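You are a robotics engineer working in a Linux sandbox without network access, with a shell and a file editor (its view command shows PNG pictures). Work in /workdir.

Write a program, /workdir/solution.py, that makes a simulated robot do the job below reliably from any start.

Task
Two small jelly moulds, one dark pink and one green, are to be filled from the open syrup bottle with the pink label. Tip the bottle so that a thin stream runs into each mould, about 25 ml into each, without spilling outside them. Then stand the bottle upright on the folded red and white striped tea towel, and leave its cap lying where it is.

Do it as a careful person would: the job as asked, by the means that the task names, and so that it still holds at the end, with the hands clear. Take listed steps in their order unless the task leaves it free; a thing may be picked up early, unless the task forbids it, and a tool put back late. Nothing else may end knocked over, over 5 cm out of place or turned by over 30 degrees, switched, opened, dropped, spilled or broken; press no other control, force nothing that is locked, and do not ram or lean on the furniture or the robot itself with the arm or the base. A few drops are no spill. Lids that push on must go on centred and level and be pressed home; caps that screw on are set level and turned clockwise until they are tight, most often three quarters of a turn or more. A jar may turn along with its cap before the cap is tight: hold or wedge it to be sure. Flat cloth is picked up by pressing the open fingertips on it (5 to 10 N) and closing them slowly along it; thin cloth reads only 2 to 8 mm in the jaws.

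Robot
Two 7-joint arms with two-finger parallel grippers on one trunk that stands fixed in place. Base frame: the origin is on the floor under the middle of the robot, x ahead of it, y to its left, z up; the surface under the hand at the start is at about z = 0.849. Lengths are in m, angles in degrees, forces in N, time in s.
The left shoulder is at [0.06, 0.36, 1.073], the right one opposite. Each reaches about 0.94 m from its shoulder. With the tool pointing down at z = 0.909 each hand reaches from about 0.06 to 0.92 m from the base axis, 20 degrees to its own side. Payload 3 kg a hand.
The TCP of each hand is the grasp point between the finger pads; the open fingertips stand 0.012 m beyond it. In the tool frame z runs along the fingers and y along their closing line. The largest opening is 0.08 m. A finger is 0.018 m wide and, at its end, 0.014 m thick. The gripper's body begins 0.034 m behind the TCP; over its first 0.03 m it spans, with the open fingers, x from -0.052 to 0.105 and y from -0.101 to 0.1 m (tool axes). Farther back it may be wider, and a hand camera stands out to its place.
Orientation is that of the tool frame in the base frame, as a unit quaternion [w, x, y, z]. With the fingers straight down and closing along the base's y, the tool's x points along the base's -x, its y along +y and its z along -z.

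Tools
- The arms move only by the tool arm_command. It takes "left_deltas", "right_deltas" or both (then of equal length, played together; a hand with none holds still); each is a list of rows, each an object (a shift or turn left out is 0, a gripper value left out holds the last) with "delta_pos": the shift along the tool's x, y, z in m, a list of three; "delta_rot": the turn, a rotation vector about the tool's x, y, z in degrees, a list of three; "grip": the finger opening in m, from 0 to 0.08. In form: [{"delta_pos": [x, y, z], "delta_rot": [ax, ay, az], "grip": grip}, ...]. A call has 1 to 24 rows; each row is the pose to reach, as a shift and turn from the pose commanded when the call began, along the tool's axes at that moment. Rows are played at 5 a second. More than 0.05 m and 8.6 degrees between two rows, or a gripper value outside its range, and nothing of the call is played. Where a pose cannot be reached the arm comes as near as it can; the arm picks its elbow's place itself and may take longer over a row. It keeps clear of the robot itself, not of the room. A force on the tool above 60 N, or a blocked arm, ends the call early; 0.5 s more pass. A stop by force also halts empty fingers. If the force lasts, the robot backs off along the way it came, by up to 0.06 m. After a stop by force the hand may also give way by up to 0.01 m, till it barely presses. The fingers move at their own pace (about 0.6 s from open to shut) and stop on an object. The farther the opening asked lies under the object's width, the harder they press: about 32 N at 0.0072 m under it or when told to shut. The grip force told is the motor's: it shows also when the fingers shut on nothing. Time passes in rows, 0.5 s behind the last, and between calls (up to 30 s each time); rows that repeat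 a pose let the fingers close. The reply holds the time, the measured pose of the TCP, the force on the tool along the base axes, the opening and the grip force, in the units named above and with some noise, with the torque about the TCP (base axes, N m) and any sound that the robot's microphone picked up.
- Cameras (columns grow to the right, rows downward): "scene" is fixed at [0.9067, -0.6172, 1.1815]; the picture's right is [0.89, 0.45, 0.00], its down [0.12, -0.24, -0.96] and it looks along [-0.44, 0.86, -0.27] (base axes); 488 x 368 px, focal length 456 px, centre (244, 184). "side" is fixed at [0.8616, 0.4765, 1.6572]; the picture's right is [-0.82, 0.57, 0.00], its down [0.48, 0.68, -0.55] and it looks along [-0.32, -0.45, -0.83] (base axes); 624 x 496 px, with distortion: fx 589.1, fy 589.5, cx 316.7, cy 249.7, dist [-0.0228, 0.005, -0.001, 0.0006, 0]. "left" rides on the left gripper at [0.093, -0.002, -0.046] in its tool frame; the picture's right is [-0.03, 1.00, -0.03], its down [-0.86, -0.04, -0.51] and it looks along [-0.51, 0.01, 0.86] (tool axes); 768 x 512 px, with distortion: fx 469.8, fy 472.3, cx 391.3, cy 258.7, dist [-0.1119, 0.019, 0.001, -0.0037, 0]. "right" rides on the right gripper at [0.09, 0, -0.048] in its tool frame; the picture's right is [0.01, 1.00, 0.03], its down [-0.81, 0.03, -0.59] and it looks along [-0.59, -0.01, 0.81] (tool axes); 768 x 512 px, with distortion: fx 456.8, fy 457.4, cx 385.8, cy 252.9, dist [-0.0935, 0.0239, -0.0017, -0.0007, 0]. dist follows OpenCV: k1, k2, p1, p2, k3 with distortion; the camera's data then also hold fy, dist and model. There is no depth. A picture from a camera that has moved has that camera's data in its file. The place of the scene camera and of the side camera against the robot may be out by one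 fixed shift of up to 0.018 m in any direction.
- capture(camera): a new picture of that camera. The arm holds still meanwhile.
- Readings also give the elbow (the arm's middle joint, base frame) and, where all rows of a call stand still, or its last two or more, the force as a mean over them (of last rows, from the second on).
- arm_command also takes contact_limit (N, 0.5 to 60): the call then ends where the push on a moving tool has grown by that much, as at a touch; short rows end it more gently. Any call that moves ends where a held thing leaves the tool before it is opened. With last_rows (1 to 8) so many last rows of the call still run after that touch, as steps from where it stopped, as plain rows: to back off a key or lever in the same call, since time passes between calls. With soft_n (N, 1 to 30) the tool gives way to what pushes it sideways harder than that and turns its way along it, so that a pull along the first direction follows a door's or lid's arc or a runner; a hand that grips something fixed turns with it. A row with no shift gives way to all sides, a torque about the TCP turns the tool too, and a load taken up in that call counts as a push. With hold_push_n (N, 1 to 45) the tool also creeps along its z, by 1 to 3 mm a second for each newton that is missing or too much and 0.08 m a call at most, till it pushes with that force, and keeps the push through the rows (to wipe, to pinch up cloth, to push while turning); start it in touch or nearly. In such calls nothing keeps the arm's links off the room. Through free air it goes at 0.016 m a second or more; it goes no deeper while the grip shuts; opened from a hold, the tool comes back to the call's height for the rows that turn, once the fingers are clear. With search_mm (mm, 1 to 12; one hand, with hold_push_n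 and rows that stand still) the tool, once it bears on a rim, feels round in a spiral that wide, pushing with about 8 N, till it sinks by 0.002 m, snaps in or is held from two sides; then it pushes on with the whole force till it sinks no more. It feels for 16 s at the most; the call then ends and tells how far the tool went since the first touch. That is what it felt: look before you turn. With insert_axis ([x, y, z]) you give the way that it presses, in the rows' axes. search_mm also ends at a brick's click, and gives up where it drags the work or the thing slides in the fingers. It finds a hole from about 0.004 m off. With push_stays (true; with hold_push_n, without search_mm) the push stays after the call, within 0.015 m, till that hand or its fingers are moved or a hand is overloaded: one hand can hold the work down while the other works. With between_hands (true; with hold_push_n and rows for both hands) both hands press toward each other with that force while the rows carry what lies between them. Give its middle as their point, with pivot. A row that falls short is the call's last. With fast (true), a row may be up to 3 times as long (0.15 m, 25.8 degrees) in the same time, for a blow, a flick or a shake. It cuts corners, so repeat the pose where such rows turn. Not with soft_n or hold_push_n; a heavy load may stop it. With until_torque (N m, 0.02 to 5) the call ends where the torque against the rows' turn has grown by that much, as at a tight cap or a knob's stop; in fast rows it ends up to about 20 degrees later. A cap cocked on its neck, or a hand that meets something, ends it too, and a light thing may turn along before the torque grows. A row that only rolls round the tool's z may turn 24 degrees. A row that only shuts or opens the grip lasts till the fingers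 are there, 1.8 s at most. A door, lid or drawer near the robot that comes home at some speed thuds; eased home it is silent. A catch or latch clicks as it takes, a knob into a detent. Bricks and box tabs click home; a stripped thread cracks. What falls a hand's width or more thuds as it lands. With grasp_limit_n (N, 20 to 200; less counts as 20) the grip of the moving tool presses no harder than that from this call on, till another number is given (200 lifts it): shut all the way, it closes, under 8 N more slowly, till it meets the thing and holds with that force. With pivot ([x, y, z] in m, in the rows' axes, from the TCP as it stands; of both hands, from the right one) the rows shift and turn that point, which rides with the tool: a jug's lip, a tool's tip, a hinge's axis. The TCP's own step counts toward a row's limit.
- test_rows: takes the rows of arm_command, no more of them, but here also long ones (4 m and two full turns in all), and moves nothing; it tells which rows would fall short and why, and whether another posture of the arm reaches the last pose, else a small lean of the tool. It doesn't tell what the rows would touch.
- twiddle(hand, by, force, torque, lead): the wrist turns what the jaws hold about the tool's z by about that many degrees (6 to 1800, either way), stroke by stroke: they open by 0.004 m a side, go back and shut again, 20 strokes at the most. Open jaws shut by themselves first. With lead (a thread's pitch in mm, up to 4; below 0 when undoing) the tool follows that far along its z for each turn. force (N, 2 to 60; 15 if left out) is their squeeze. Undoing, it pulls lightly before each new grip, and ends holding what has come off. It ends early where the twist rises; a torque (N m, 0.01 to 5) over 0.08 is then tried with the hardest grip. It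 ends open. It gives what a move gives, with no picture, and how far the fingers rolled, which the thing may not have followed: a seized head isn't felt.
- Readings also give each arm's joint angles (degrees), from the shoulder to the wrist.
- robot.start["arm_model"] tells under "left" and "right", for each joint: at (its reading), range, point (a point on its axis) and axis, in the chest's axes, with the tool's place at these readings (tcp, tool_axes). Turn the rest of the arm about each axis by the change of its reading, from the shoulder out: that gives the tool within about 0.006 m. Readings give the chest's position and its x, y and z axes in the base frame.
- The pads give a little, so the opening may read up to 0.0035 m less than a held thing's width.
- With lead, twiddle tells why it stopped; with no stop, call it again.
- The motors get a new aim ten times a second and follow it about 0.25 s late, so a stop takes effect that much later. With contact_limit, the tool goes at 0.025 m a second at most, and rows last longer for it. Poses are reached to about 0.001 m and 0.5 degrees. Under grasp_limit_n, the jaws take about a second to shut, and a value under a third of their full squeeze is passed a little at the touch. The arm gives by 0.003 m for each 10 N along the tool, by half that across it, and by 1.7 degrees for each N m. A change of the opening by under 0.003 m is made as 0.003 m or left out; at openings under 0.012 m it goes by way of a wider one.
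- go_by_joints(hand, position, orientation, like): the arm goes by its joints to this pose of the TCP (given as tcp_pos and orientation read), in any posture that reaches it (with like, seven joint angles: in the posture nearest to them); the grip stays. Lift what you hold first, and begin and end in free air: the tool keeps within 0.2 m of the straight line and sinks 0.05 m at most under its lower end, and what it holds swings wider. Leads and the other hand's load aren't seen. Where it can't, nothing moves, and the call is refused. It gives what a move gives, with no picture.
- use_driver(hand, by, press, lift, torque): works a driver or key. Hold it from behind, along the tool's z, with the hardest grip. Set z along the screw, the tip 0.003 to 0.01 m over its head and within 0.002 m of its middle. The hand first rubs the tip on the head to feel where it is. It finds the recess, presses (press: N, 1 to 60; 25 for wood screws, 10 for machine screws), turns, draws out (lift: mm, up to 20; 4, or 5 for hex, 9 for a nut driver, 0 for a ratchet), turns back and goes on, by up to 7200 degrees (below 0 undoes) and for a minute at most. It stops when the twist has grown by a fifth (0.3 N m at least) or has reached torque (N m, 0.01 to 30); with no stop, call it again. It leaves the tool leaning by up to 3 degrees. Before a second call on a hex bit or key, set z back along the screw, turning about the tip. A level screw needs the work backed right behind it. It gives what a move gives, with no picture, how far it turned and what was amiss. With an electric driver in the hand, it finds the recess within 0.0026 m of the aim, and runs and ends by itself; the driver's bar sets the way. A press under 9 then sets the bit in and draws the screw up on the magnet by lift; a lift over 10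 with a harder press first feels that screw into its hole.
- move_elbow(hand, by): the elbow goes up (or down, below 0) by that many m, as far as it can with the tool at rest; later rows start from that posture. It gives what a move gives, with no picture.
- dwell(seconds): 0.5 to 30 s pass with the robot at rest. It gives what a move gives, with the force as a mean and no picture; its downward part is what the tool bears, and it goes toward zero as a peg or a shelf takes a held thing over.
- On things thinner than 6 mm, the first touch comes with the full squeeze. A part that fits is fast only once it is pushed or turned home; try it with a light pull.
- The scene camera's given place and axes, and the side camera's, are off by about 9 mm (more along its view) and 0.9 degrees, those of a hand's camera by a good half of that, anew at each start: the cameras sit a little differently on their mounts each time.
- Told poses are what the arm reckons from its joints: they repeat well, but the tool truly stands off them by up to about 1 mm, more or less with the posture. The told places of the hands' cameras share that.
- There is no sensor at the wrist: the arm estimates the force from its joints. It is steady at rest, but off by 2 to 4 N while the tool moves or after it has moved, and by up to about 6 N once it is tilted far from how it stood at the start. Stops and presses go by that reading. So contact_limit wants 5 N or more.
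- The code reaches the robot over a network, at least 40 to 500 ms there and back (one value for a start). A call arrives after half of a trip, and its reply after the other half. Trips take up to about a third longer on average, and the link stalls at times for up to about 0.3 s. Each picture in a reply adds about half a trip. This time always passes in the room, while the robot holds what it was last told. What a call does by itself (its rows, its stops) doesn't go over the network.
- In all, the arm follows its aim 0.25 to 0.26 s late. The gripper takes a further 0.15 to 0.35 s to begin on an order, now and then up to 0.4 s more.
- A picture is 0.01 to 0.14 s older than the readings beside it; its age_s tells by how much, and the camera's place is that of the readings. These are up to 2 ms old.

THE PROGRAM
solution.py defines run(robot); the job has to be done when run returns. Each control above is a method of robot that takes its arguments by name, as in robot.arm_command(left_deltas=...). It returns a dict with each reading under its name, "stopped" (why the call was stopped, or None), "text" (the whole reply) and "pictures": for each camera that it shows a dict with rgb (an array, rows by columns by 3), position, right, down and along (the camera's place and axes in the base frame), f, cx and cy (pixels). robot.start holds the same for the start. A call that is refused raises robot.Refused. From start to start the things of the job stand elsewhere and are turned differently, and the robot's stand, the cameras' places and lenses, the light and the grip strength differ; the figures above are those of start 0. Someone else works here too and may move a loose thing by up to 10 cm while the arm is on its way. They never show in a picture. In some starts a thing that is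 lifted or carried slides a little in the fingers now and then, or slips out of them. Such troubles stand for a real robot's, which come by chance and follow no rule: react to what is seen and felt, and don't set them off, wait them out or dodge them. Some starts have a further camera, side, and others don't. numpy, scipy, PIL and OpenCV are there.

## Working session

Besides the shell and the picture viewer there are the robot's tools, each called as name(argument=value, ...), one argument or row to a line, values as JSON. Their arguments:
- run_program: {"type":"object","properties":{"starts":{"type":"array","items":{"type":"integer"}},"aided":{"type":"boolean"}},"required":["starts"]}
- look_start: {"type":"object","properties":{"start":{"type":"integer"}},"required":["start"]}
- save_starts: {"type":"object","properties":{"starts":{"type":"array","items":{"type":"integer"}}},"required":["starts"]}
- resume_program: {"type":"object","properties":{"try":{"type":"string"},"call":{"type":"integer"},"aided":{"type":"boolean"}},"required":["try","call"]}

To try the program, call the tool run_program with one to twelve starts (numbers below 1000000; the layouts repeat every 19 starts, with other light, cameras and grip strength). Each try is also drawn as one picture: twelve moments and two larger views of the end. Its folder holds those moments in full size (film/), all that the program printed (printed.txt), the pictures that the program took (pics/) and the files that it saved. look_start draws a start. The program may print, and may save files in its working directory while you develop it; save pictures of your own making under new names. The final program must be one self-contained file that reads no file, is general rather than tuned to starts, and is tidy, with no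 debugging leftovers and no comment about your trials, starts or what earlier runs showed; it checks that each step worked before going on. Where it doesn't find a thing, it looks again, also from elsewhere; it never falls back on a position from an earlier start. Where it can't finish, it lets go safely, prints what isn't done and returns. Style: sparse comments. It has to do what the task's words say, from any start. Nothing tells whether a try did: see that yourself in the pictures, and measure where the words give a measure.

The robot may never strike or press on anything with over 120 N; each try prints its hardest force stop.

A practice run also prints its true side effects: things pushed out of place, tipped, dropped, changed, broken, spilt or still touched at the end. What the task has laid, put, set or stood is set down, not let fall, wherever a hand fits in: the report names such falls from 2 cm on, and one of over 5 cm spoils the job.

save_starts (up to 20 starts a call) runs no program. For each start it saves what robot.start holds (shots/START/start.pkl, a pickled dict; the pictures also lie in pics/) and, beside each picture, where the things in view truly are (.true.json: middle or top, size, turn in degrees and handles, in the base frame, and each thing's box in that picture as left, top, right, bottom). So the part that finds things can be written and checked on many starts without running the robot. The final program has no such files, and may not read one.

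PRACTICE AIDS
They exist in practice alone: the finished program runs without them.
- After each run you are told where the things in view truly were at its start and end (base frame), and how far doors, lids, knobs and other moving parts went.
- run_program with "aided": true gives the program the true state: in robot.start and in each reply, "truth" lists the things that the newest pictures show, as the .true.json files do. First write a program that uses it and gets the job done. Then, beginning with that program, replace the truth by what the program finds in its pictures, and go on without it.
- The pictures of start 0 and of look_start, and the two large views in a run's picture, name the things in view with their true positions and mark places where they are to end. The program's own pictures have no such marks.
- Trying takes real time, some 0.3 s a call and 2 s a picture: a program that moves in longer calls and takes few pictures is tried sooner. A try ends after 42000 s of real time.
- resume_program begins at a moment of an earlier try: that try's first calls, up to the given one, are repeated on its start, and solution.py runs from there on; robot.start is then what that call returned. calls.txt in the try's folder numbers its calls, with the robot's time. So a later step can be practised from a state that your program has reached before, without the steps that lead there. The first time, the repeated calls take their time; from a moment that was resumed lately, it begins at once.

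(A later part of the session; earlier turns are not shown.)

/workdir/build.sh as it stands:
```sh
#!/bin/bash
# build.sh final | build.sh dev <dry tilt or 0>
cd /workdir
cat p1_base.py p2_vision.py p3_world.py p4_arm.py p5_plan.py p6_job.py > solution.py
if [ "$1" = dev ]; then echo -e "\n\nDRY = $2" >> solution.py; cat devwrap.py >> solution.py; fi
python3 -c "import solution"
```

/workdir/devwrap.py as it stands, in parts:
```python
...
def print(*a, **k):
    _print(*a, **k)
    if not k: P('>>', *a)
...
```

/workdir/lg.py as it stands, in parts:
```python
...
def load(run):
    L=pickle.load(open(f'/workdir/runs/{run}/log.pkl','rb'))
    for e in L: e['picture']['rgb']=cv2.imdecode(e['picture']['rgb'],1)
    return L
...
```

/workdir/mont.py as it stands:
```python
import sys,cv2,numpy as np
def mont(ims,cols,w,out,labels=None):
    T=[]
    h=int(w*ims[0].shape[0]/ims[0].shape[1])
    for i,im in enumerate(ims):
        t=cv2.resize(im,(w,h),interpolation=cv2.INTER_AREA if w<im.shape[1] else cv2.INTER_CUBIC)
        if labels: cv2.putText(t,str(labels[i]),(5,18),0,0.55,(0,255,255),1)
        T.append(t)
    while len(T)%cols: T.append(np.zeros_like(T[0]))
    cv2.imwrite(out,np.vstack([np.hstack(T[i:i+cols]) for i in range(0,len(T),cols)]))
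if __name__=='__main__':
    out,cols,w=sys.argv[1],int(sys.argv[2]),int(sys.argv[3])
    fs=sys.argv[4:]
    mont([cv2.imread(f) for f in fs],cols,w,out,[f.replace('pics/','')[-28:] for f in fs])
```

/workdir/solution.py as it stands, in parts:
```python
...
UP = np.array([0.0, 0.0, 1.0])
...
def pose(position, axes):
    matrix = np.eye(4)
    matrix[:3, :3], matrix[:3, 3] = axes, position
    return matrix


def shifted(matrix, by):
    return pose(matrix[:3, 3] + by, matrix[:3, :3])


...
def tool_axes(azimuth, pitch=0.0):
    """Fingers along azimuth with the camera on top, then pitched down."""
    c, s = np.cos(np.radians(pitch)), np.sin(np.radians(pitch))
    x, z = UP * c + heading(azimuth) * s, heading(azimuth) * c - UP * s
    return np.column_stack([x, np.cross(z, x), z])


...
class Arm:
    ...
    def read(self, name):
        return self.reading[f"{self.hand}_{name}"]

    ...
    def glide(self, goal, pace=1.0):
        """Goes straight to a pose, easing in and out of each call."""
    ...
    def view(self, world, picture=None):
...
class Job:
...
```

run_program(
  starts=[1,2,4,6,7,8,9,11,12,13,14,18],
  aided=true,
)

```text
start 1: the program ran to its end; ended at 539 s after 201 calls; force stops 0; side effects: none; picture: runs/010_start1/film.png
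truly, at the start (base frame, m): table rose syrup bottle middle [0.721, 0.488, 0.965], turned 15.0 degrees; pink jelly mould middle [0.865, 0.228, 0.885], turned 85.0 degrees; green jelly mould middle [0.601, -0.095, 0.885], turned 90.0 degrees; folded tea towel middle [0.826, -0.037, 0.879]
truly, at the end (base frame, m): table rose syrup bottle middle [0.721, 0.488, 0.965], turned 15.0 degrees; pink jelly mould middle [0.865, 0.228, 0.885], turned 85.0 degrees; green jelly mould middle [0.601, -0.095, 0.885], turned 90.0 degrees; folded tea towel middle [0.826, -0.037, 0.879]
Planning anew: the bottle isn't where it was.
Planning anew: the bottle isn't where it was.
Planning anew: the bottle isn't where it was.
Planning anew: the bottle isn't where it was.
Planning anew: the bottle isn't where it was.
Planning anew: the bottle isn't where it was.
Planning anew: the bottle isn't where it was.
Planning anew: the bottle isn't where it was.
Planning anew: the bottle isn't where it was.
Planning anew: the bottle isn't where it was.
Planning anew: the bottle isn't where it was.
Planning anew: the bottle isn't where it was.
Planning anew: the bottle isn't where it was.
Planning anew: the bottle isn't where it was.
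Planning anew: the bottle isn't where it was.
Planning anew: the bottle isn't where it was.
Planning anew: the bottle isn't where it was.
Planning anew: the bottle isn't where it was.
Planning anew: the bottle isn't where it was.
Planning anew: the bottle isn't where it was.
Planning anew: the bottle isn't where it was.
Planning anew: the bottle isn't where it was.
Planning anew: the bottle isn't where it was.
Not done (too many steps went wrong): the green mould isn't filled, the pink mould isn't filled, the bottle isn't on the towel.

start 2: the program ran to its end; ended at 363 s after 196 calls; force stops 0; side effects: none; picture: runs/010_start2/film.png
truly, at the start (base frame, m): table rose syrup bottle middle [0.577, 0.408, 0.988], turned 62.0 degrees; pink jelly mould middle [0.584, 0.169, 0.906], turned 175.0 degrees; green jelly mould middle [0.579, 0.272, 0.906], turned 132.0 degrees; folded tea towel middle [0.834, 0.331, 0.9]; lid middle [0.803, 0.519, 0.9], turned -115.0 degrees
truly, at the end (base frame, m): table rose syrup bottle middle [0.833, 0.332, 0.998], turned 45.0 degrees; pink jelly mould middle [0.584, 0.169, 0.906], turned 175.0 degrees; green jelly mould middle [0.579, 0.272, 0.906], turned 132.0 degrees; folded tea towel middle [0.834, 0.331, 0.899]
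Planning anew: the bottle isn't where it was.
Planning anew: the green mould isn't where it was.
Planning anew: the green mould isn't where it was.
Planning anew: the green mould isn't where it was.
Planning anew: the green mould isn't where it was.
Planning anew: the green mould isn't where it was.
Planning anew: the green mould isn't where it was.
Planning anew: the green mould isn't where it was.
Planning anew: the green mould isn't where it was.
Planning anew: the green mould isn't where it was.
Planning anew: the green mould isn't where it was.
Planning anew: the green mould isn't where it was.
Planning anew: the green mould isn't where it was.
Planning anew: the green mould isn't where it was.
Planning anew: the green mould isn't where it was.
Planning anew: the green mould isn't where it was.
Planning anew: the green mould isn't where it was.
The green mould holds about 25.0 ml.
The pink mould holds about 25.0 ml.
Done: both moulds are filled and the bottle stands on the towel.

start 4: the program ran to its end; ended at 127 s after 54 calls; force stops 0; side effects: none; picture: runs/010_start4/film.png
truly, at the start (base frame, m): table rose syrup bottle middle [0.638, 0.118, 0.944], turned -26.0 degrees; pink jelly mould middle [0.503, -0.053, 0.865], turned -53.0 degrees; green jelly mould middle [0.51, -0.299, 0.865], turned -75.0 degrees; folded tea towel middle [0.858, -0.056, 0.86]; lid middle [0.832, 0.135, 0.86], turned 126.0 degrees
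truly, at the end (base frame, m): table rose syrup bottle middle [0.862, -0.051, 0.954], turned -63.0 degrees; pink jelly mould middle [0.503, -0.053, 0.865], turned -53.0 degrees; green jelly mould middle [0.51, -0.299, 0.865], turned -75.0 degrees; folded tea towel middle [0.858, -0.055, 0.859]
truly, parts that move: sink window first slat turns from 0 (shut) to 70 (open) degrees: 60 at the start, 60 to 60 on the way, 60 at the end; sink window second slat turns from 0 (shut) to 70 (open) degrees: 60 at the start, 60 to 60 on the way, 60 at the end; sink window third slat turns from 0 (shut) to 70 (open) degrees: 60 at the start, 60 to 60 on the way, 60 at the end; sink window fourth slat turns from 0 (shut) to 70 (open) degrees: 60 at the start, 60 to 60 on the way, 60 at the end; sink window fifth slat turns from 0 (shut) to 70 (open) degrees: 60 at the start, 60 to 60 on the way, 60 at the end
The pink mould holds about 25.0 ml.
The green mould holds about 25.0 ml.
Done: both moulds are filled and the bottle stands on the towel.

start 6: the program ran to its end; ended at 91 s after 53 calls; force stops 0; side effects: none; picture: runs/010_start6/film.png
truly, at the start (base frame, m): table rose syrup bottle middle [0.503, 0.52, 0.968], turned -19.0 degrees; pink jelly mould middle [0.498, 0.718, 0.887], turned 174.0 degrees; green jelly mould middle [0.492, 0.33, 0.887], turned 42.0 degrees; folded tea towel middle [0.818, 0.584, 0.882]
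truly, at the end (base frame, m): table rose syrup bottle middle [0.817, 0.584, 0.978], turned -80.0 degrees; pink jelly mould middle [0.498, 0.718, 0.887], turned 174.0 degrees; green jelly mould middle [0.492, 0.33, 0.887], turned 42.0 degrees; folded tea towel middle [0.818, 0.584, 0.881]
truly, parts that move: sink window third slat turns from 0 (shut) to 70 (open) degrees: 60 at the start, 60 to 60 on the way, 60 at the end; sink window fourth slat turns from 0 (shut) to 70 (open) degrees: 60 at the start, 60 to 60 on the way, 60 at the end; sink window first slat turns from 0 (shut) to 70 (open) degrees: 60 at the start, 60 to 60 on the way, 60 at the end; sink window second slat turns from 0 (shut) to 70 (open) degrees: 60 at the start, 60 to 60 on the way, 60 at the end; sink window lever turns from -35 (shut) to 35 (open) degrees: 25 at the start, 25 to 25 on the way, 25 at the end; swivel spout turns from -5 (shut) to 80 (open) degrees: 0 at the start, 0 to 0 on the way, 0 at the end
The green mould holds about 25.0 ml.
The pink mould holds about 25.0 ml.
Done: both moulds are filled and the bottle stands on the towel.

start 7: the program ran to its end; ended at 149 s after 77 calls; force stops 0; side effects: none; picture: runs/010_start7/film.png
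truly, at the start (base frame, m): table rose syrup bottle middle [0.828, 0.276, 0.98], turned 90.0 degrees; pink jelly mould middle [0.743, 0.055, 0.898], turned -61.0 degrees; green jelly mould middle [0.574, -0.088, 0.898], turned -63.0 degrees; folded tea towel middle [0.848, -0.216, 0.892]; fried pasty middle [0.355, 0.963, 0.9], turned -151.0 degrees; fried pasty middle [0.441, 0.956, 0.9], turned -156.0 degrees
truly, at the end (base frame, m): table rose syrup bottle middle [0.815, -0.193, 0.99], turned 22.0 degrees; pink jelly mould middle [0.743, 0.055, 0.898], turned -61.0 degrees; green jelly mould middle [0.574, -0.088, 0.898], turned -63.0 degrees; folded tea towel middle [0.847, -0.218, 0.892]
truly, parts that move: sink window first slat turns from 0 (shut) to 70 (open) degrees: 60 at the start, 60 to 60 on the way, 60 at the end; sink window second slat turns from 0 (shut) to 70 (open) degrees: 60 at the start, 60 to 60 on the way, 60 at the end; sink window third slat turns from 0 (shut) to 70 (open) degrees: 60 at the start, 60 to 60 on the way, 60 at the end
Planning anew: the pink mould isn't where it was.
The green mould holds about 25.0 ml.
The pink mould holds about 25.0 ml.
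Planning anew: the towel isn't where it was.
Planning anew: the left arm was held up.
Not done (the left arm was held up): the bottle isn't on the towel.

start 8: the program ran to its end; ended at 101 s after 53 calls; force stops 0; side effects: none; picture: runs/010_start8/film.png
truly, at the start (base frame, m): table rose syrup bottle middle [0.586, -0.136, 0.974], turned -91.0 degrees; pink jelly mould middle [0.671, -0.197, 0.893], turned 148.0 degrees; green jelly mould middle [0.394, -0.426, 0.893], turned -30.0 degrees; folded tea towel middle [0.813, -0.488, 0.887]
truly, at the end (base frame, m): table rose syrup bottle middle [0.803, -0.494, 0.984], turned -65.0 degrees; pink jelly mould middle [0.671, -0.197, 0.893], turned 148.0 degrees; green jelly mould middle [0.394, -0.426, 0.893], turned -30.0 degrees; folded tea towel middle [0.811, -0.49, 0.886]
truly, parts that move: sink window first slat turns from 0 (shut) to 70 (open) degrees: 60 at the start, 60 to 60 on the way, 60 at the end; sink window second slat turns from 0 (shut) to 70 (open) degrees: 60 at the start, 60 to 60 on the way, 60 at the end; sink window third slat turns from 0 (shut) to 70 (open) degrees: 60 at the start, 60 to 60 on the way, 60 at the end
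The pink mould holds about 25.0 ml.
The green mould holds about 25.0 ml.
Done: both moulds are filled and the bottle stands on the towel.

start 9: the program ran to its end; ended at 802 s after 244 calls; force stops 0; side effects: none; picture: runs/010_start9/film.png
truly, at the start (base frame, m): table rose syrup bottle middle [0.574, 0.243, 0.959], turned -27.0 degrees; pink jelly mould middle [0.581, -0.054, 0.879], turned -10.0 degrees; green jelly mould middle [0.794, -0.241, 0.879], turned 141.0 degrees; folded tea towel middle [0.943, 0.078, 0.873]; lid middle [0.827, 0.243, 0.873], turned -180.0 degrees
truly, at the end (base frame, m): table rose syrup bottle middle [0.574, 0.243, 0.959], turned -27.0 degrees; pink jelly mould middle [0.581, -0.054, 0.879], turned -10.0 degrees; green jelly mould middle [0.794, -0.241, 0.879], turned 141.0 degrees; folded tea towel middle [0.943, 0.078, 0.873]
Planning anew: the bottle isn't where it was.
Planning anew: the bottle isn't where it was.
Planning anew: the bottle isn't where it was.
Planning anew: the bottle isn't where it was.
Planning anew: the bottle isn't where it was.
Planning anew: the bottle isn't where it was.
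Planning anew: the bottle isn't where it was.
Planning anew: the bottle isn't where it was.
Planning anew: the bottle isn't where it was.
Planning anew: the bottle isn't where it was.
Planning anew: the bottle isn't where it was.
Planning anew: the bottle isn't where it was.
Planning anew: the bottle isn't where it was.
Planning anew: the bottle isn't where it was.
Planning anew: the bottle isn't where it was.
Planning anew: the bottle isn't where it was.
Planning anew: the bottle isn't where it was.
Planning anew: the bottle isn't where it was.
Planning anew: the bottle isn't where it was.
Planning anew: the bottle isn't where it was.
Planning anew: the bottle isn't where it was.
Planning anew: the bottle isn't where it was.
Planning anew: the bottle isn't where it was.
Not done (too many steps went wrong): the green mould isn't filled, the pink mould isn't filled, the bottle isn't on the towel.

start 11: the program ran to its end; ended at 37 s after 16 calls; force stops 0; side effects: none; picture: runs/010_start11/film.png
truly, at the start (base frame, m): table rose syrup bottle middle [0.773, -0.063, 0.953], turned 37.0 degrees; pink jelly mould middle [0.66, -0.182, 0.872], turned -35.0 degrees; green jelly mould middle [0.66, -0.054, 0.872], turned -172.0 degrees; folded tea towel middle [0.846, -0.317, 0.867]; lid middle [0.762, 0.15, 0.867], turned -125.0 degrees
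truly, at the end (base frame, m): table rose syrup bottle middle [0.773, -0.063, 0.953], turned 37.0 degrees; pink jelly mould middle [0.66, -0.182, 0.872], turned -35.0 degrees; green jelly mould middle [0.66, -0.054, 0.872], turned -172.0 degrees; folded tea towel middle [0.846, -0.317, 0.867]
Planning anew: the right arm was held up.
Not done (the right arm was held up): the green mould isn't filled, the pink mould isn't filled, the bottle isn't on the towel.

start 12: the program ran to its end; ended at 11 s after 5 calls; force stops 0; side effects: up glass d was changed; picture: runs/010_start12/film.png
truly, at the start (base frame, m): table rose syrup bottle middle [0.515, -0.35, 0.953], turned 134.0 degrees; pink jelly mould middle [0.522, -0.575, 0.874], turned -98.0 degrees; green jelly mould middle [0.284, -0.724, 0.874], turned 178.0 degrees; folded tea towel middle [0.73, -0.479, 0.868]
truly, at the end (base frame, m): table rose syrup bottle middle [0.515, -0.35, 0.953], turned 134.0 degrees; pink jelly mould middle [0.522, -0.575, 0.874], turned -98.0 degrees; green jelly mould middle [0.284, -0.724, 0.874], turned 178.0 degrees; folded tea towel middle [0.73, -0.479, 0.868]
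Not done (the left arm was held up): the green mould isn't filled, the pink mould isn't filled, the bottle isn't on the towel.

start 13: the program ran to its end; ended at 546 s after 198 calls; force stops 0; side effects: none; picture: runs/010_start13/film.png
truly, at the start (base frame, m): table rose syrup bottle middle [0.775, 0.391, 0.979], turned 59.0 degrees; pink jelly mould middle [0.832, 0.132, 0.897], turned -88.0 degrees; green jelly mould middle [0.675, -0.181, 0.897], turned 126.0 degrees; folded tea towel middle [0.939, -0.058, 0.892]
truly, at the end (base frame, m): table rose syrup bottle middle [0.775, 0.391, 0.979], turned 59.0 degrees; pink jelly mould middle [0.832, 0.132, 0.897], turned -88.0 degrees; green jelly mould middle [0.675, -0.181, 0.897], turned 126.0 degrees; folded tea towel middle [0.939, -0.058, 0.892]
Planning anew: the bottle isn't where it was.
Planning anew: the bottle isn't where it was.
Planning anew: the bottle isn't where it was.
Planning anew: the bottle isn't where it was.
Planning anew: the bottle isn't where it was.
Planning anew: the bottle isn't where it was.
Planning anew: the bottle isn't where it was.
Planning anew: the bottle isn't where it was.
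Planning anew: the bottle isn't where it was.
Planning anew: the bottle isn't where it was.
Planning anew: the bottle isn't where it was.
Planning anew: the bottle isn't where it was.
Planning anew: the bottle isn't where it was.
Planning anew: the bottle isn't where it was.
Planning anew: the bottle isn't where it was.
Planning anew: the bottle isn't where it was.
Planning anew: the bottle isn't where it was.
Planning anew: the bottle isn't where it was.
Planning anew: the bottle isn't where it was.
Planning anew: the bottle isn't where it was.
Planning anew: the bottle isn't where it was.
Planning anew: the bottle isn't where it was.
Planning anew: the bottle isn't where it was.
Not done (too many steps went wrong): the green mould isn't filled, the pink mould isn't filled, the bottle isn't on the towel.

start 14: the program ran to its end; ended at 182 s after 100 calls; force stops 0; side effects: none; picture: runs/010_start14/film.png
truly, at the start (base frame, m): table rose syrup bottle middle [0.61, 0.496, 0.985], turned -32.0 degrees; pink jelly mould middle [0.749, 0.271, 0.903], turned 112.0 degrees; green jelly mould middle [0.925, -0.102, 0.903], turned -18.0 degrees; folded tea towel middle [0.937, 0.106, 0.897]
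truly, at the end (base frame, m): table rose syrup bottle middle [0.936, 0.106, 0.995], turned -123.0 degrees; pink jelly mould middle [0.749, 0.271, 0.903], turned 112.0 degrees; green jelly mould middle [0.925, -0.102, 0.903], turned -18.0 degrees; folded tea towel middle [0.937, 0.106, 0.896]
truly, parts that move: sink window first slat turns from 0 (shut) to 70 (open) degrees: 60 at the start, 60 to 60 on the way, 60 at the end; sink window second slat turns from 0 (shut) to 70 (open) degrees: 60 at the start, 60 to 60 on the way, 60 at the end; sink window third slat turns from 0 (shut) to 70 (open) degrees: 60 at the start, 60 to 60 on the way, 60 at the end; sink window fourth slat turns from 0 (shut) to 70 (open) degrees: 60 at the start, 60 to 60 on the way, 60 at the end
The pink mould holds about 25.0 ml.
The green mould holds about 25.0 ml.
Done: both moulds are filled and the bottle stands on the towel.

start 18: the program ran to its end; ended at 111 s after 54 calls; force stops 0; side effects: none; picture: runs/010_start18/film.png
truly, at the start (base frame, m): table rose syrup bottle middle [0.481, -0.263, 0.972], turned -160.0 degrees; pink jelly mould middle [0.358, -0.497, 0.892], turned 87.0 degrees; green jelly mould middle [0.261, -0.606, 0.892], turned 30.0 degrees; folded tea towel middle [0.561, -0.73, 0.886]
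truly, at the end (base frame, m): table rose syrup bottle middle [0.562, -0.73, 0.982], turned 4.0 degrees; pink jelly mould middle [0.358, -0.497, 0.892], turned 87.0 degrees; green jelly mould middle [0.261, -0.606, 0.892], turned 30.0 degrees; folded tea towel middle [0.561, -0.73, 0.885]
truly, parts that move: sink window first slat turns from 0 (shut) to 70 (open) degrees: 60 at the start, 60 to 60 on the way, 60 at the end; sink window second slat turns from 0 (shut) to 70 (open) degrees: 60 at the start, 60 to 60 on the way, 60 at the end; sink window third slat turns from 0 (shut) to 70 (open) degrees: 60 at the start, 60 to 60 on the way, 60 at the end; sink window lever turns from -35 (shut) to 35 (open) degrees: 25 at the start, 25 to 25 on the way, 25 at the end; sink window fourth slat turns from 0 (shut) to 70 (open) degrees: 60 at the start, 60 to 60 on the way, 60 at the end; sink window fifth slat turns from 0 (shut) to 70 (open) degrees: 60 at the start, 60 to 60 on the way, 60 at the end
The green mould holds about 25.0 ml.
The pink mould holds about 25.0 ml.
Done: both moulds are filled and the bottle stands on the towel.
```

```bash
cd /workdir && for s in 1 9 13; do echo == $s; grep -m1 -B4 -A2 '>>' runs/010_start$s/trace.txt | cut -c1-170; done; echo == 2; grep -m2 -B3 '>>' runs/010_start2/trace.txt | cut -c1-170; echo == 7; tail -n +20 runs/010_start7/trace.txt | grep -v 'tilt\|held \[' | cut -c1-170; echo == 11; tail -7 runs/010_start11/trace.txt | cut -c1-170; echo == 12; tail -4 runs/010_start12/trace.txt | cut -c1-200; tail -3 runs/010_start11/calls.txt | cut -c1-300
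```

```text
== 1
  13.8    26 #2 l bottle[-5.1 -6.6] pink[-5.8 -6.6] -green -towel z9.0 s1.004 n3 [ 0.  -0.7  1.6  3.  -2.5 11.5]
  21.9    38 #3 l bottle[-1.2 -1.8] pink[-1.4 -2. ] -green -towel z9.5 s1.005 n3 [ 4.1  2.8  3.1  4.3 -3.2 11.1]
  26.9    46 STEP call 11 pick left None 75 None
  33.4    58 #4 l -bottle -pink -green z9.5 s1.005 n3 [ 4.1  2.8  3.1  4.3 -3.2 11.1]
  33.4    58 >> Planning anew: the bottle isn't where it was.
  35.5    60 grip 0.0801 0.1 z 0.096 [-1.2, 1.4, 2.1] foot None
  45.5    77 #5 l bottle[-1.3 -1.7] pink[-1.4 -1.7] -green -towel z9.5 s1.004 n3 [ 4.1  2.7  3.3  4.4 -3.2 11.9]
== 9
  16.8    33 #2 r bottle[-2.3 -0.7] -pink -green -towel z10.2 s0.998 n3 [-1.3  5.2  5.8  4.1  0.1  4.9]
  30.9    54 #3 r bottle[-0.9  0.5] pink[-0.6  0.5] -green towel[-13.4   0.6] z9.3 s1.001 n3 [-2.6  5.9  8.9  5.3 -2.5  6.7]
  39.9    69 STEP call 12 pick right None 105 None
  50.0    86 #4 r -bottle -pink -green z9.3 s1.001 n3 [-2.6  5.9  8.9  5.3 -2.5  6.7]
  50.0    86 >> Planning anew: the bottle isn't where it was.
  52.5    89 grip 0.08 0.1 z 0.11 [1.2, -1.6, -1.6] foot None
  68.7   114 #5 r bottle[-0.8  0.4] -pink -green -towel z9.3 s1.001 n3 [-2.7  6.1  9.   5.3 -2.6  6.8]
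== 13
  14.9    28 #2 l bottle[-2.7 -4. ] pink[-2.6 -3.6] -green towel[-9.7  8.2] z6.1 s1.021 n3 [ 2.6 -4.2 -5.   3.9 -7.  -5.2]
  22.4    41 #3 l bottle[-0.  -0.4] -pink -green -towel z4.6 s1.024 n3 [ 6.3 -3.  -4.5  3.4 -7.4 -5.5]
  26.7    48 STEP call 12 pick left None 75 None
  33.3    60 #4 l -bottle -pink -green z4.6 s1.024 n3 [ 6.3 -3.  -4.5  3.4 -7.4 -5.5]
  33.3    60 >> Planning anew: the bottle isn't where it was.
  35.2    63 grip 0.08 0.1 z 0.096 [0.8, -0.3, -0.5] foot None
  45.5    79 #5 l bottle[ 0.2 -0.5] pink[ 0.4 -1.1] -green towel[-5.9  9.9] z4.4 s1.025 n3 [ 6.  -3.2 -4.7  3.7 -7.9 -5.2]
== 2
  19.6    35 #3 l bottle[-1.4  0.4] pink[-1.8  0.5] green[-1.4  0.4] towel[-4.4  1.2] z4.8 s1.022 n3 [-0.8  3.1  0.5 10.6 -1.3 -1.3]
  23.2    41 STEP call 12 pick left None 90 None
  29.4    51 #4 l -bottle -pink green[-0.5 -1.8] z-1.1 s1.027 n3 [-2.2  0.6  4.   9.9 -1.5 -0.5]
  29.4    51 >> Planning anew: the bottle isn't where it was.
--
  65.1   123 #10 tilt 50.00 real 49.82 V 0.0
  66.7   128 #11 held [ 0.2 -0.  -0.9] [-0.2 -0.2] 0.0564
  66.7   128 #11 l -green z-1.4 s1.025 n3 [-2.5  0.4  4.8 10.1 -2.1 -0.8]
  69.9   134 >> Planning anew: the green mould isn't where it was.
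== 7
  53.7   101 STEP call 26 pour left pink 30 35
  61.9   122 #9 l pink[-0.3  0.2] z-1.9 s1.029 n3 [ 2.7  2.1  5.1  5.5 -3.1  4. ]
  64.3   129 #10 l -pink z-1.9 s1.029 n3 [ 2.7  2.1  5.1  5.5 -3.1  4. ]
  68.3   138 >> Planning anew: the pink mould isn't where it was.
  71.0   146 #11 l pink[0.1 0. ] -green -towel z-1.6 s1.028 n3 [ 2.7  1.8  5.1  6.5 -2.7  4.8]
  74.8   156 STEP call 35 pour left green 15 35
  81.0   173 #12 l green[ 0.8 -0.5] z-1.6 s1.028 n3 [ 2.7  1.8  5.3  6.4 -2.8  4.6]
  82.9   178 #13 l green[ 0.5 -0.4] z-1.5 s1.028 n3 [ 2.7  1.8  5.2  6.6 -2.7  4.4]
  89.1   193 >> The green mould holds about 25.0 ml.
  89.1   194 STEP call 44 pour left pink 15 46
  95.5   212 #15 l pink[-0.  0.] z-1.4 s1.027 n3 [ 2.7  1.7  5.1  6.7 -2.7  4.4]
  98.2   221 #16 l pink[-0.2 -0. ] z-1.2 s1.027 n3 [ 2.7  1.7  5.   6.9 -2.6  4.4]
 104.6   235 >> The pink mould holds about 25.0 ml.
 104.6   235 STEP call 53 place left towel -15 [ 822.  -186.6  893.1]
 111.1   253 #18 l -pink -green towel[-2.8  5. ] z-1.2 s1.027 n3 [ 2.7  1.7  5.   6.9 -2.6  4.4]
 114.1   260 >> Planning anew: the towel isn't where it was.
 114.1   260 STEP call 57 place left towel -15 [ 816.1 -189.8  893.1]
 118.2   272 #19 l -pink -green towel[-2.4  4.1] z-1.2 s1.027 n3 [ 2.7  1.7  5.   6.9 -2.6  4.4]
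 127.2   300 STOPPED stopped in row 12 (left hand): the force on the tool changed [-0.4, 0.1, 2.2] [-0.2, 0.1, -1.5]
 129.5   311 grip 0.08 0.0 z 0.0968 [-1.0, -0.3, 1.3] foot 8.533662517576591
 134.1   321 #21 l bottle[1.3 0.9] -towel z-1.1 s1.026 n4 [ 2.7  1.7  4.9  6.9 -2.6  4.4]
 140.2   330 >> Planning anew: the left arm was held up.
 141.7   332 grip 0.08 0.1 z 0.0968 [-0.1, -0.2, 1.0] foot None
 144.4   336 >> Not done (the left arm was held up): the bottle isn't on the towel.
 148.7   342 END
== 11
   9.5    17 #1 r bottle[-1.5 -2.9] towel[-7.2 -5.3] z-0.9 s1.005 n3 [-0.5 -0.9 -1.3  0.7 -2.4 -2.2]
   9.5    20 STEP call 6 pick right None -30 None
  16.9    31 #2 r bottle[-0.6  0.3] pink[-0.1  0.3] green[0.1 0.7] towel[-3.3  2.6] z-2.3 s1.009 n3 [ 0.4 -2.4 -3.2  1.4 -2.1 -2.3]
  26.6    45 >> Planning anew: the right arm was held up.
  28.1    47 grip 0.0801 0.1 z 0.101 [0.0, -1.5, -1.1] foot None
  29.0    48 >> Not done (the right arm was held up): the green mould isn't filled, the pink mould isn't filled, the bottle isn't on the towel.
  36.9    60 END
== 12
   3.9     6 STOPPED stopped in row 16 (left hand): the arm was blocked; the comm [0.7, -1.8, -0.9] [0.3, -0.5, 0.5]
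   3.9     6 >> Not done (the left arm was held up): the green mould isn't filled, the pink mould isn't filled, the bottle isn't on the towel.
   5.3     9 STOPPED stopped in row 4 (left hand): the arm was blocked; the comma [-0.8, -1.0, 0.6] [0.3, -0.3, -0.7]
  10.8    18 END
14 30.9 s arm_command
15 31.9 s arm_command
16 36.9 s arm_command
```

```bash
cd /workdir && python3 lg.py 3 600 010_start1:4 010_start9:4 010_start13:4 010_start2:4,11 010_start7:10 && python3 - <<'E'
import pickle,numpy as np
for s in range(19):
    d=pickle.load(open(f'/workdir/shots/{s}/start.pkl','rb')); print(s,*[np.round(d[h+'_tcp_pos'],2).tolist()+[d[h+'_orientation'][1]] for h in ('left','right')], d['left_joint angles'] if s in (8,12,18) else '')
E
ls runs/010_start12/film
```

```text
0 [0.48, 0.4, 1.2, 0.0] [0.54, -0.13, 1.13, -0.001] 
1 [0.47, 0.33, 1.14, 0.0] [0.48, -0.07, 1.23, 0.0] 
2 [0.48, 0.45, 1.19, 0.0] [0.56, -0.04, 1.16, 0.0] 
3 [0.47, 0.21, 1.17, -0.001] [0.64, -0.26, 1.2, -0.001] 
4 [0.61, 0.17, 1.21, 0.0] [0.51, -0.26, 1.2, 0.002] 
5 [0.51, 0.41, 1.21, -0.001] [0.58, -0.07, 1.19, 0.0] 
6 [0.44, 0.51, 1.17, 0.0] [0.48, 0.03, 1.21, 0.0] 
7 [0.36, 0.65, 1.18, 0.0] [0.55, -0.23, 1.19, 0.0] 
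8 [0.55, -0.09, 1.14, 0.0] [0.4, -0.45, 1.22, 0.0] [37.6, 19.4, 6.3, 82.1, -2.1, 78.6, 43.9]
9 [0.55, 0.24, 1.21, -0.001] [0.53, -0.2, 1.2, 0.0] 
10 [0.46, 0.42, 1.21, 0.001] [0.61, -0.08, 1.17, 0.0] 
11 [0.51, 0.08, 1.18, 0.0] [0.51, -0.29, 1.19, 0.0] 
12 [0.48, -0.03, 1.21, 0.0] [0.39, -0.41, 1.14, 0.0] [33.8, 2.4, 8.8, 94.8, -0.3, 82.7, 42.7]
13 [0.5, 0.31, 1.18, 0.0] [0.58, -0.15, 1.18, 0.0] 
14 [0.47, 0.29, 1.23, 0.0] [0.63, -0.17, 1.17, 0.0] 
15 [0.6, 0.3, 1.12, 0.0] [0.62, -0.19, 1.19, 0.0] 
16 [0.48, 0.37, 1.21, -0.001] [0.53, -0.07, 1.24, 0.0] 
17 [0.59, 0.19, 1.2, -0.002] [0.56, -0.34, 1.2, 0.0] 
18 [0.48, -0.04, 1.19, 0.0] [0.35, -0.44, 1.16, 0.0] [36.7, 3.1, 6.5, 96.9, -0.4, 80.0, 43.3]
00_0s.png
01_0s.png
02_5s.png
03_5s.png
04_5s.png
05_5s.png
06_11s.png
07_11s.png
08_11s.png
09_11s.png
10_11s.png
11_11s.png
```

View /workdir/v/a.png

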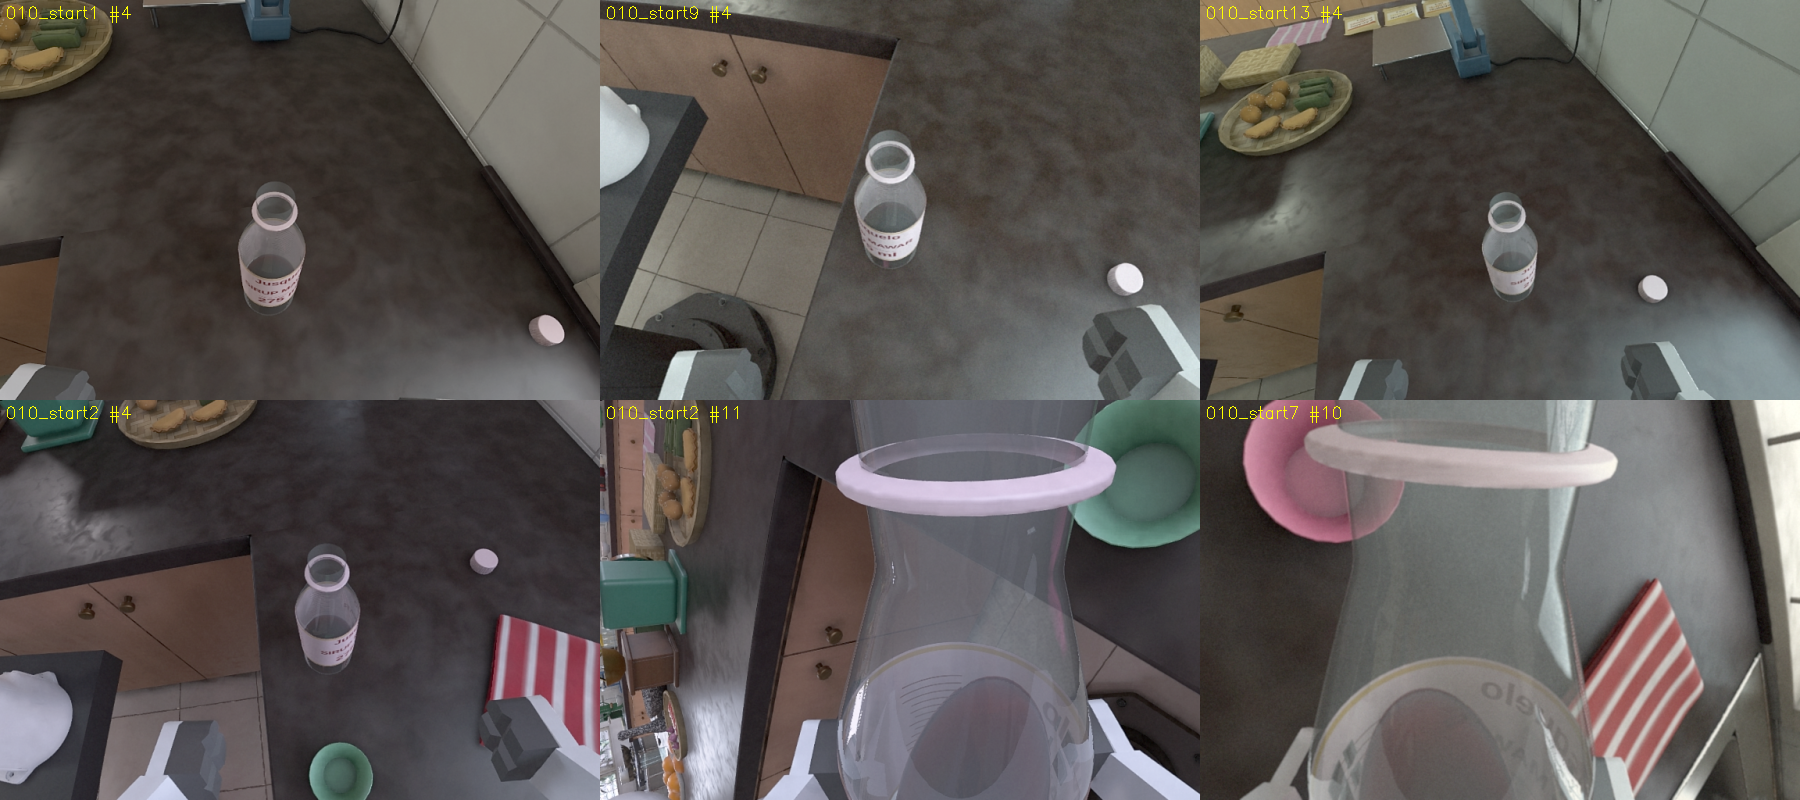

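View /workdir/runs/010_start12/film.png

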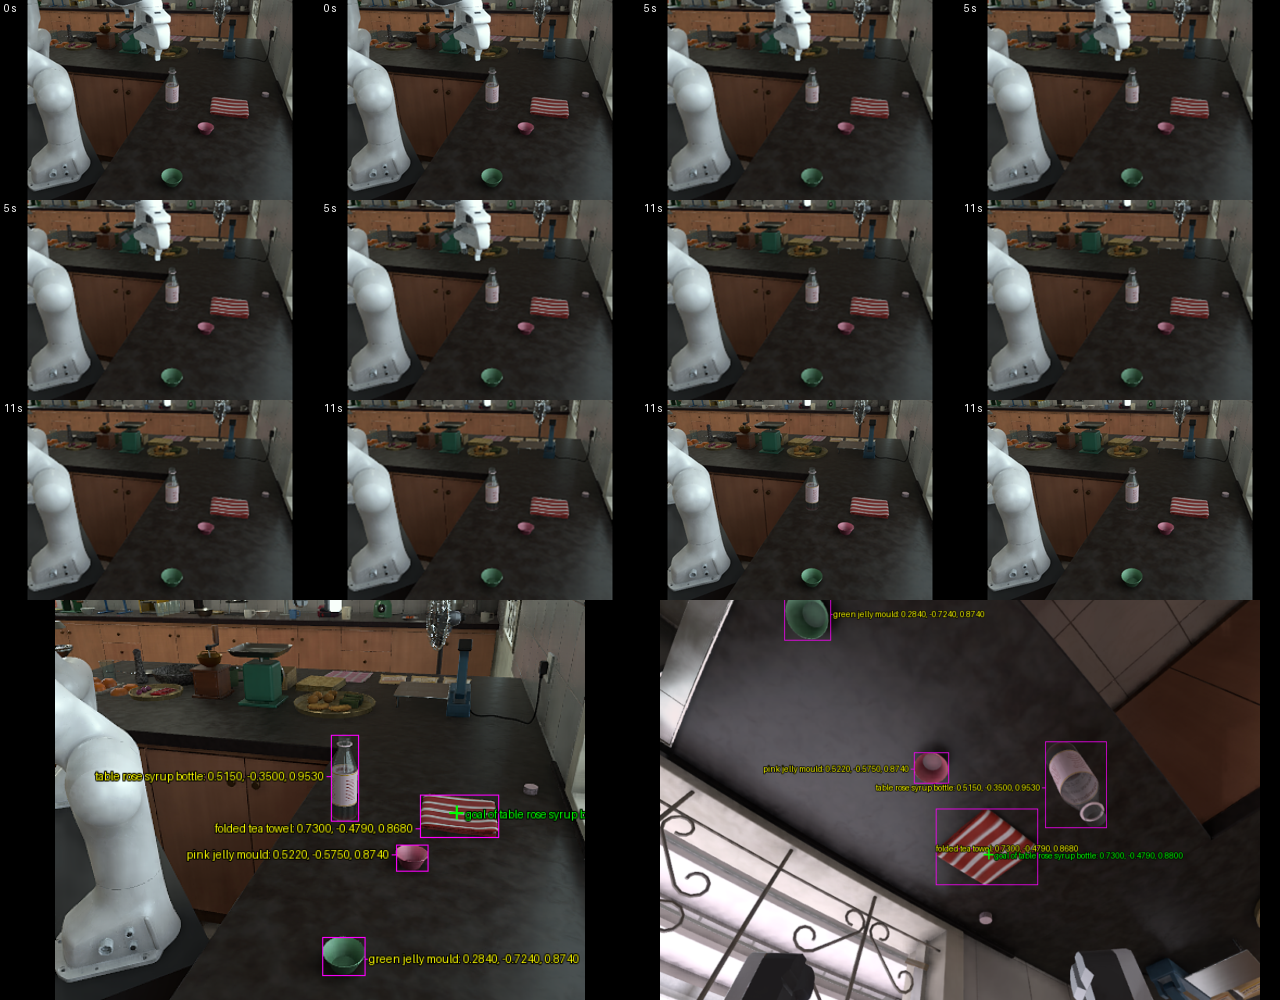

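```bash
cd /workdir && ./build.sh dev 66 && cat >> solution.py <<'E'
def _run(robot):
    j=Job(robot); a=j.arms['right']
    a.glide(shifted(a.aim,UP*0.1))
    for az,p in ((235,140),(235,165),(265,165)):
        a.glide(pose([0.45,-0.42,1.33],tool_axes(az,p))); a.view(j.world)
    l=j.arms['left']
    try: l.glide(shifted(l.aim,(l.home-l.aim)[:3,3]*0.75))
    except Setback: pass
    print(l.read('tcp_pos'),l.read('elbow'),l.read('joint angles')); a.view(j.world)
E
```

```text
(no output)
```

run_program(
  starts=[12],
  aided=true,
)

```text
start 12: the program ran to its end; ended at 15 s after 9 calls; force stops 0; side effects: none; picture: runs/011_start12/film.png
truly, at the start (base frame, m): table rose syrup bottle middle [0.515, -0.35, 0.953], turned 134.0 degrees; pink jelly mould middle [0.522, -0.575, 0.874], turned -98.0 degrees; green jelly mould middle [0.284, -0.724, 0.874], turned 178.0 degrees; folded tea towel middle [0.73, -0.479, 0.868]
truly, at the end (base frame, m): table rose syrup bottle middle [0.515, -0.35, 0.953], turned 134.0 degrees; pink jelly mould middle [0.522, -0.575, 0.874], turned -98.0 degrees; green jelly mould middle [0.284, -0.724, 0.874], turned 178.0 degrees; folded tea towel middle [0.73, -0.479, 0.868]
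[0.391, 0.3832, 1.2952] [-0.064, 0.4259, 1.368] [19.6, -39.5, -14.5, 120.4, -9.2, 98.0, 7.0]
```

```bash
cd /workdir && python3 lg.py 2 768 011_start12:0-4
```

```text
(no output)
```

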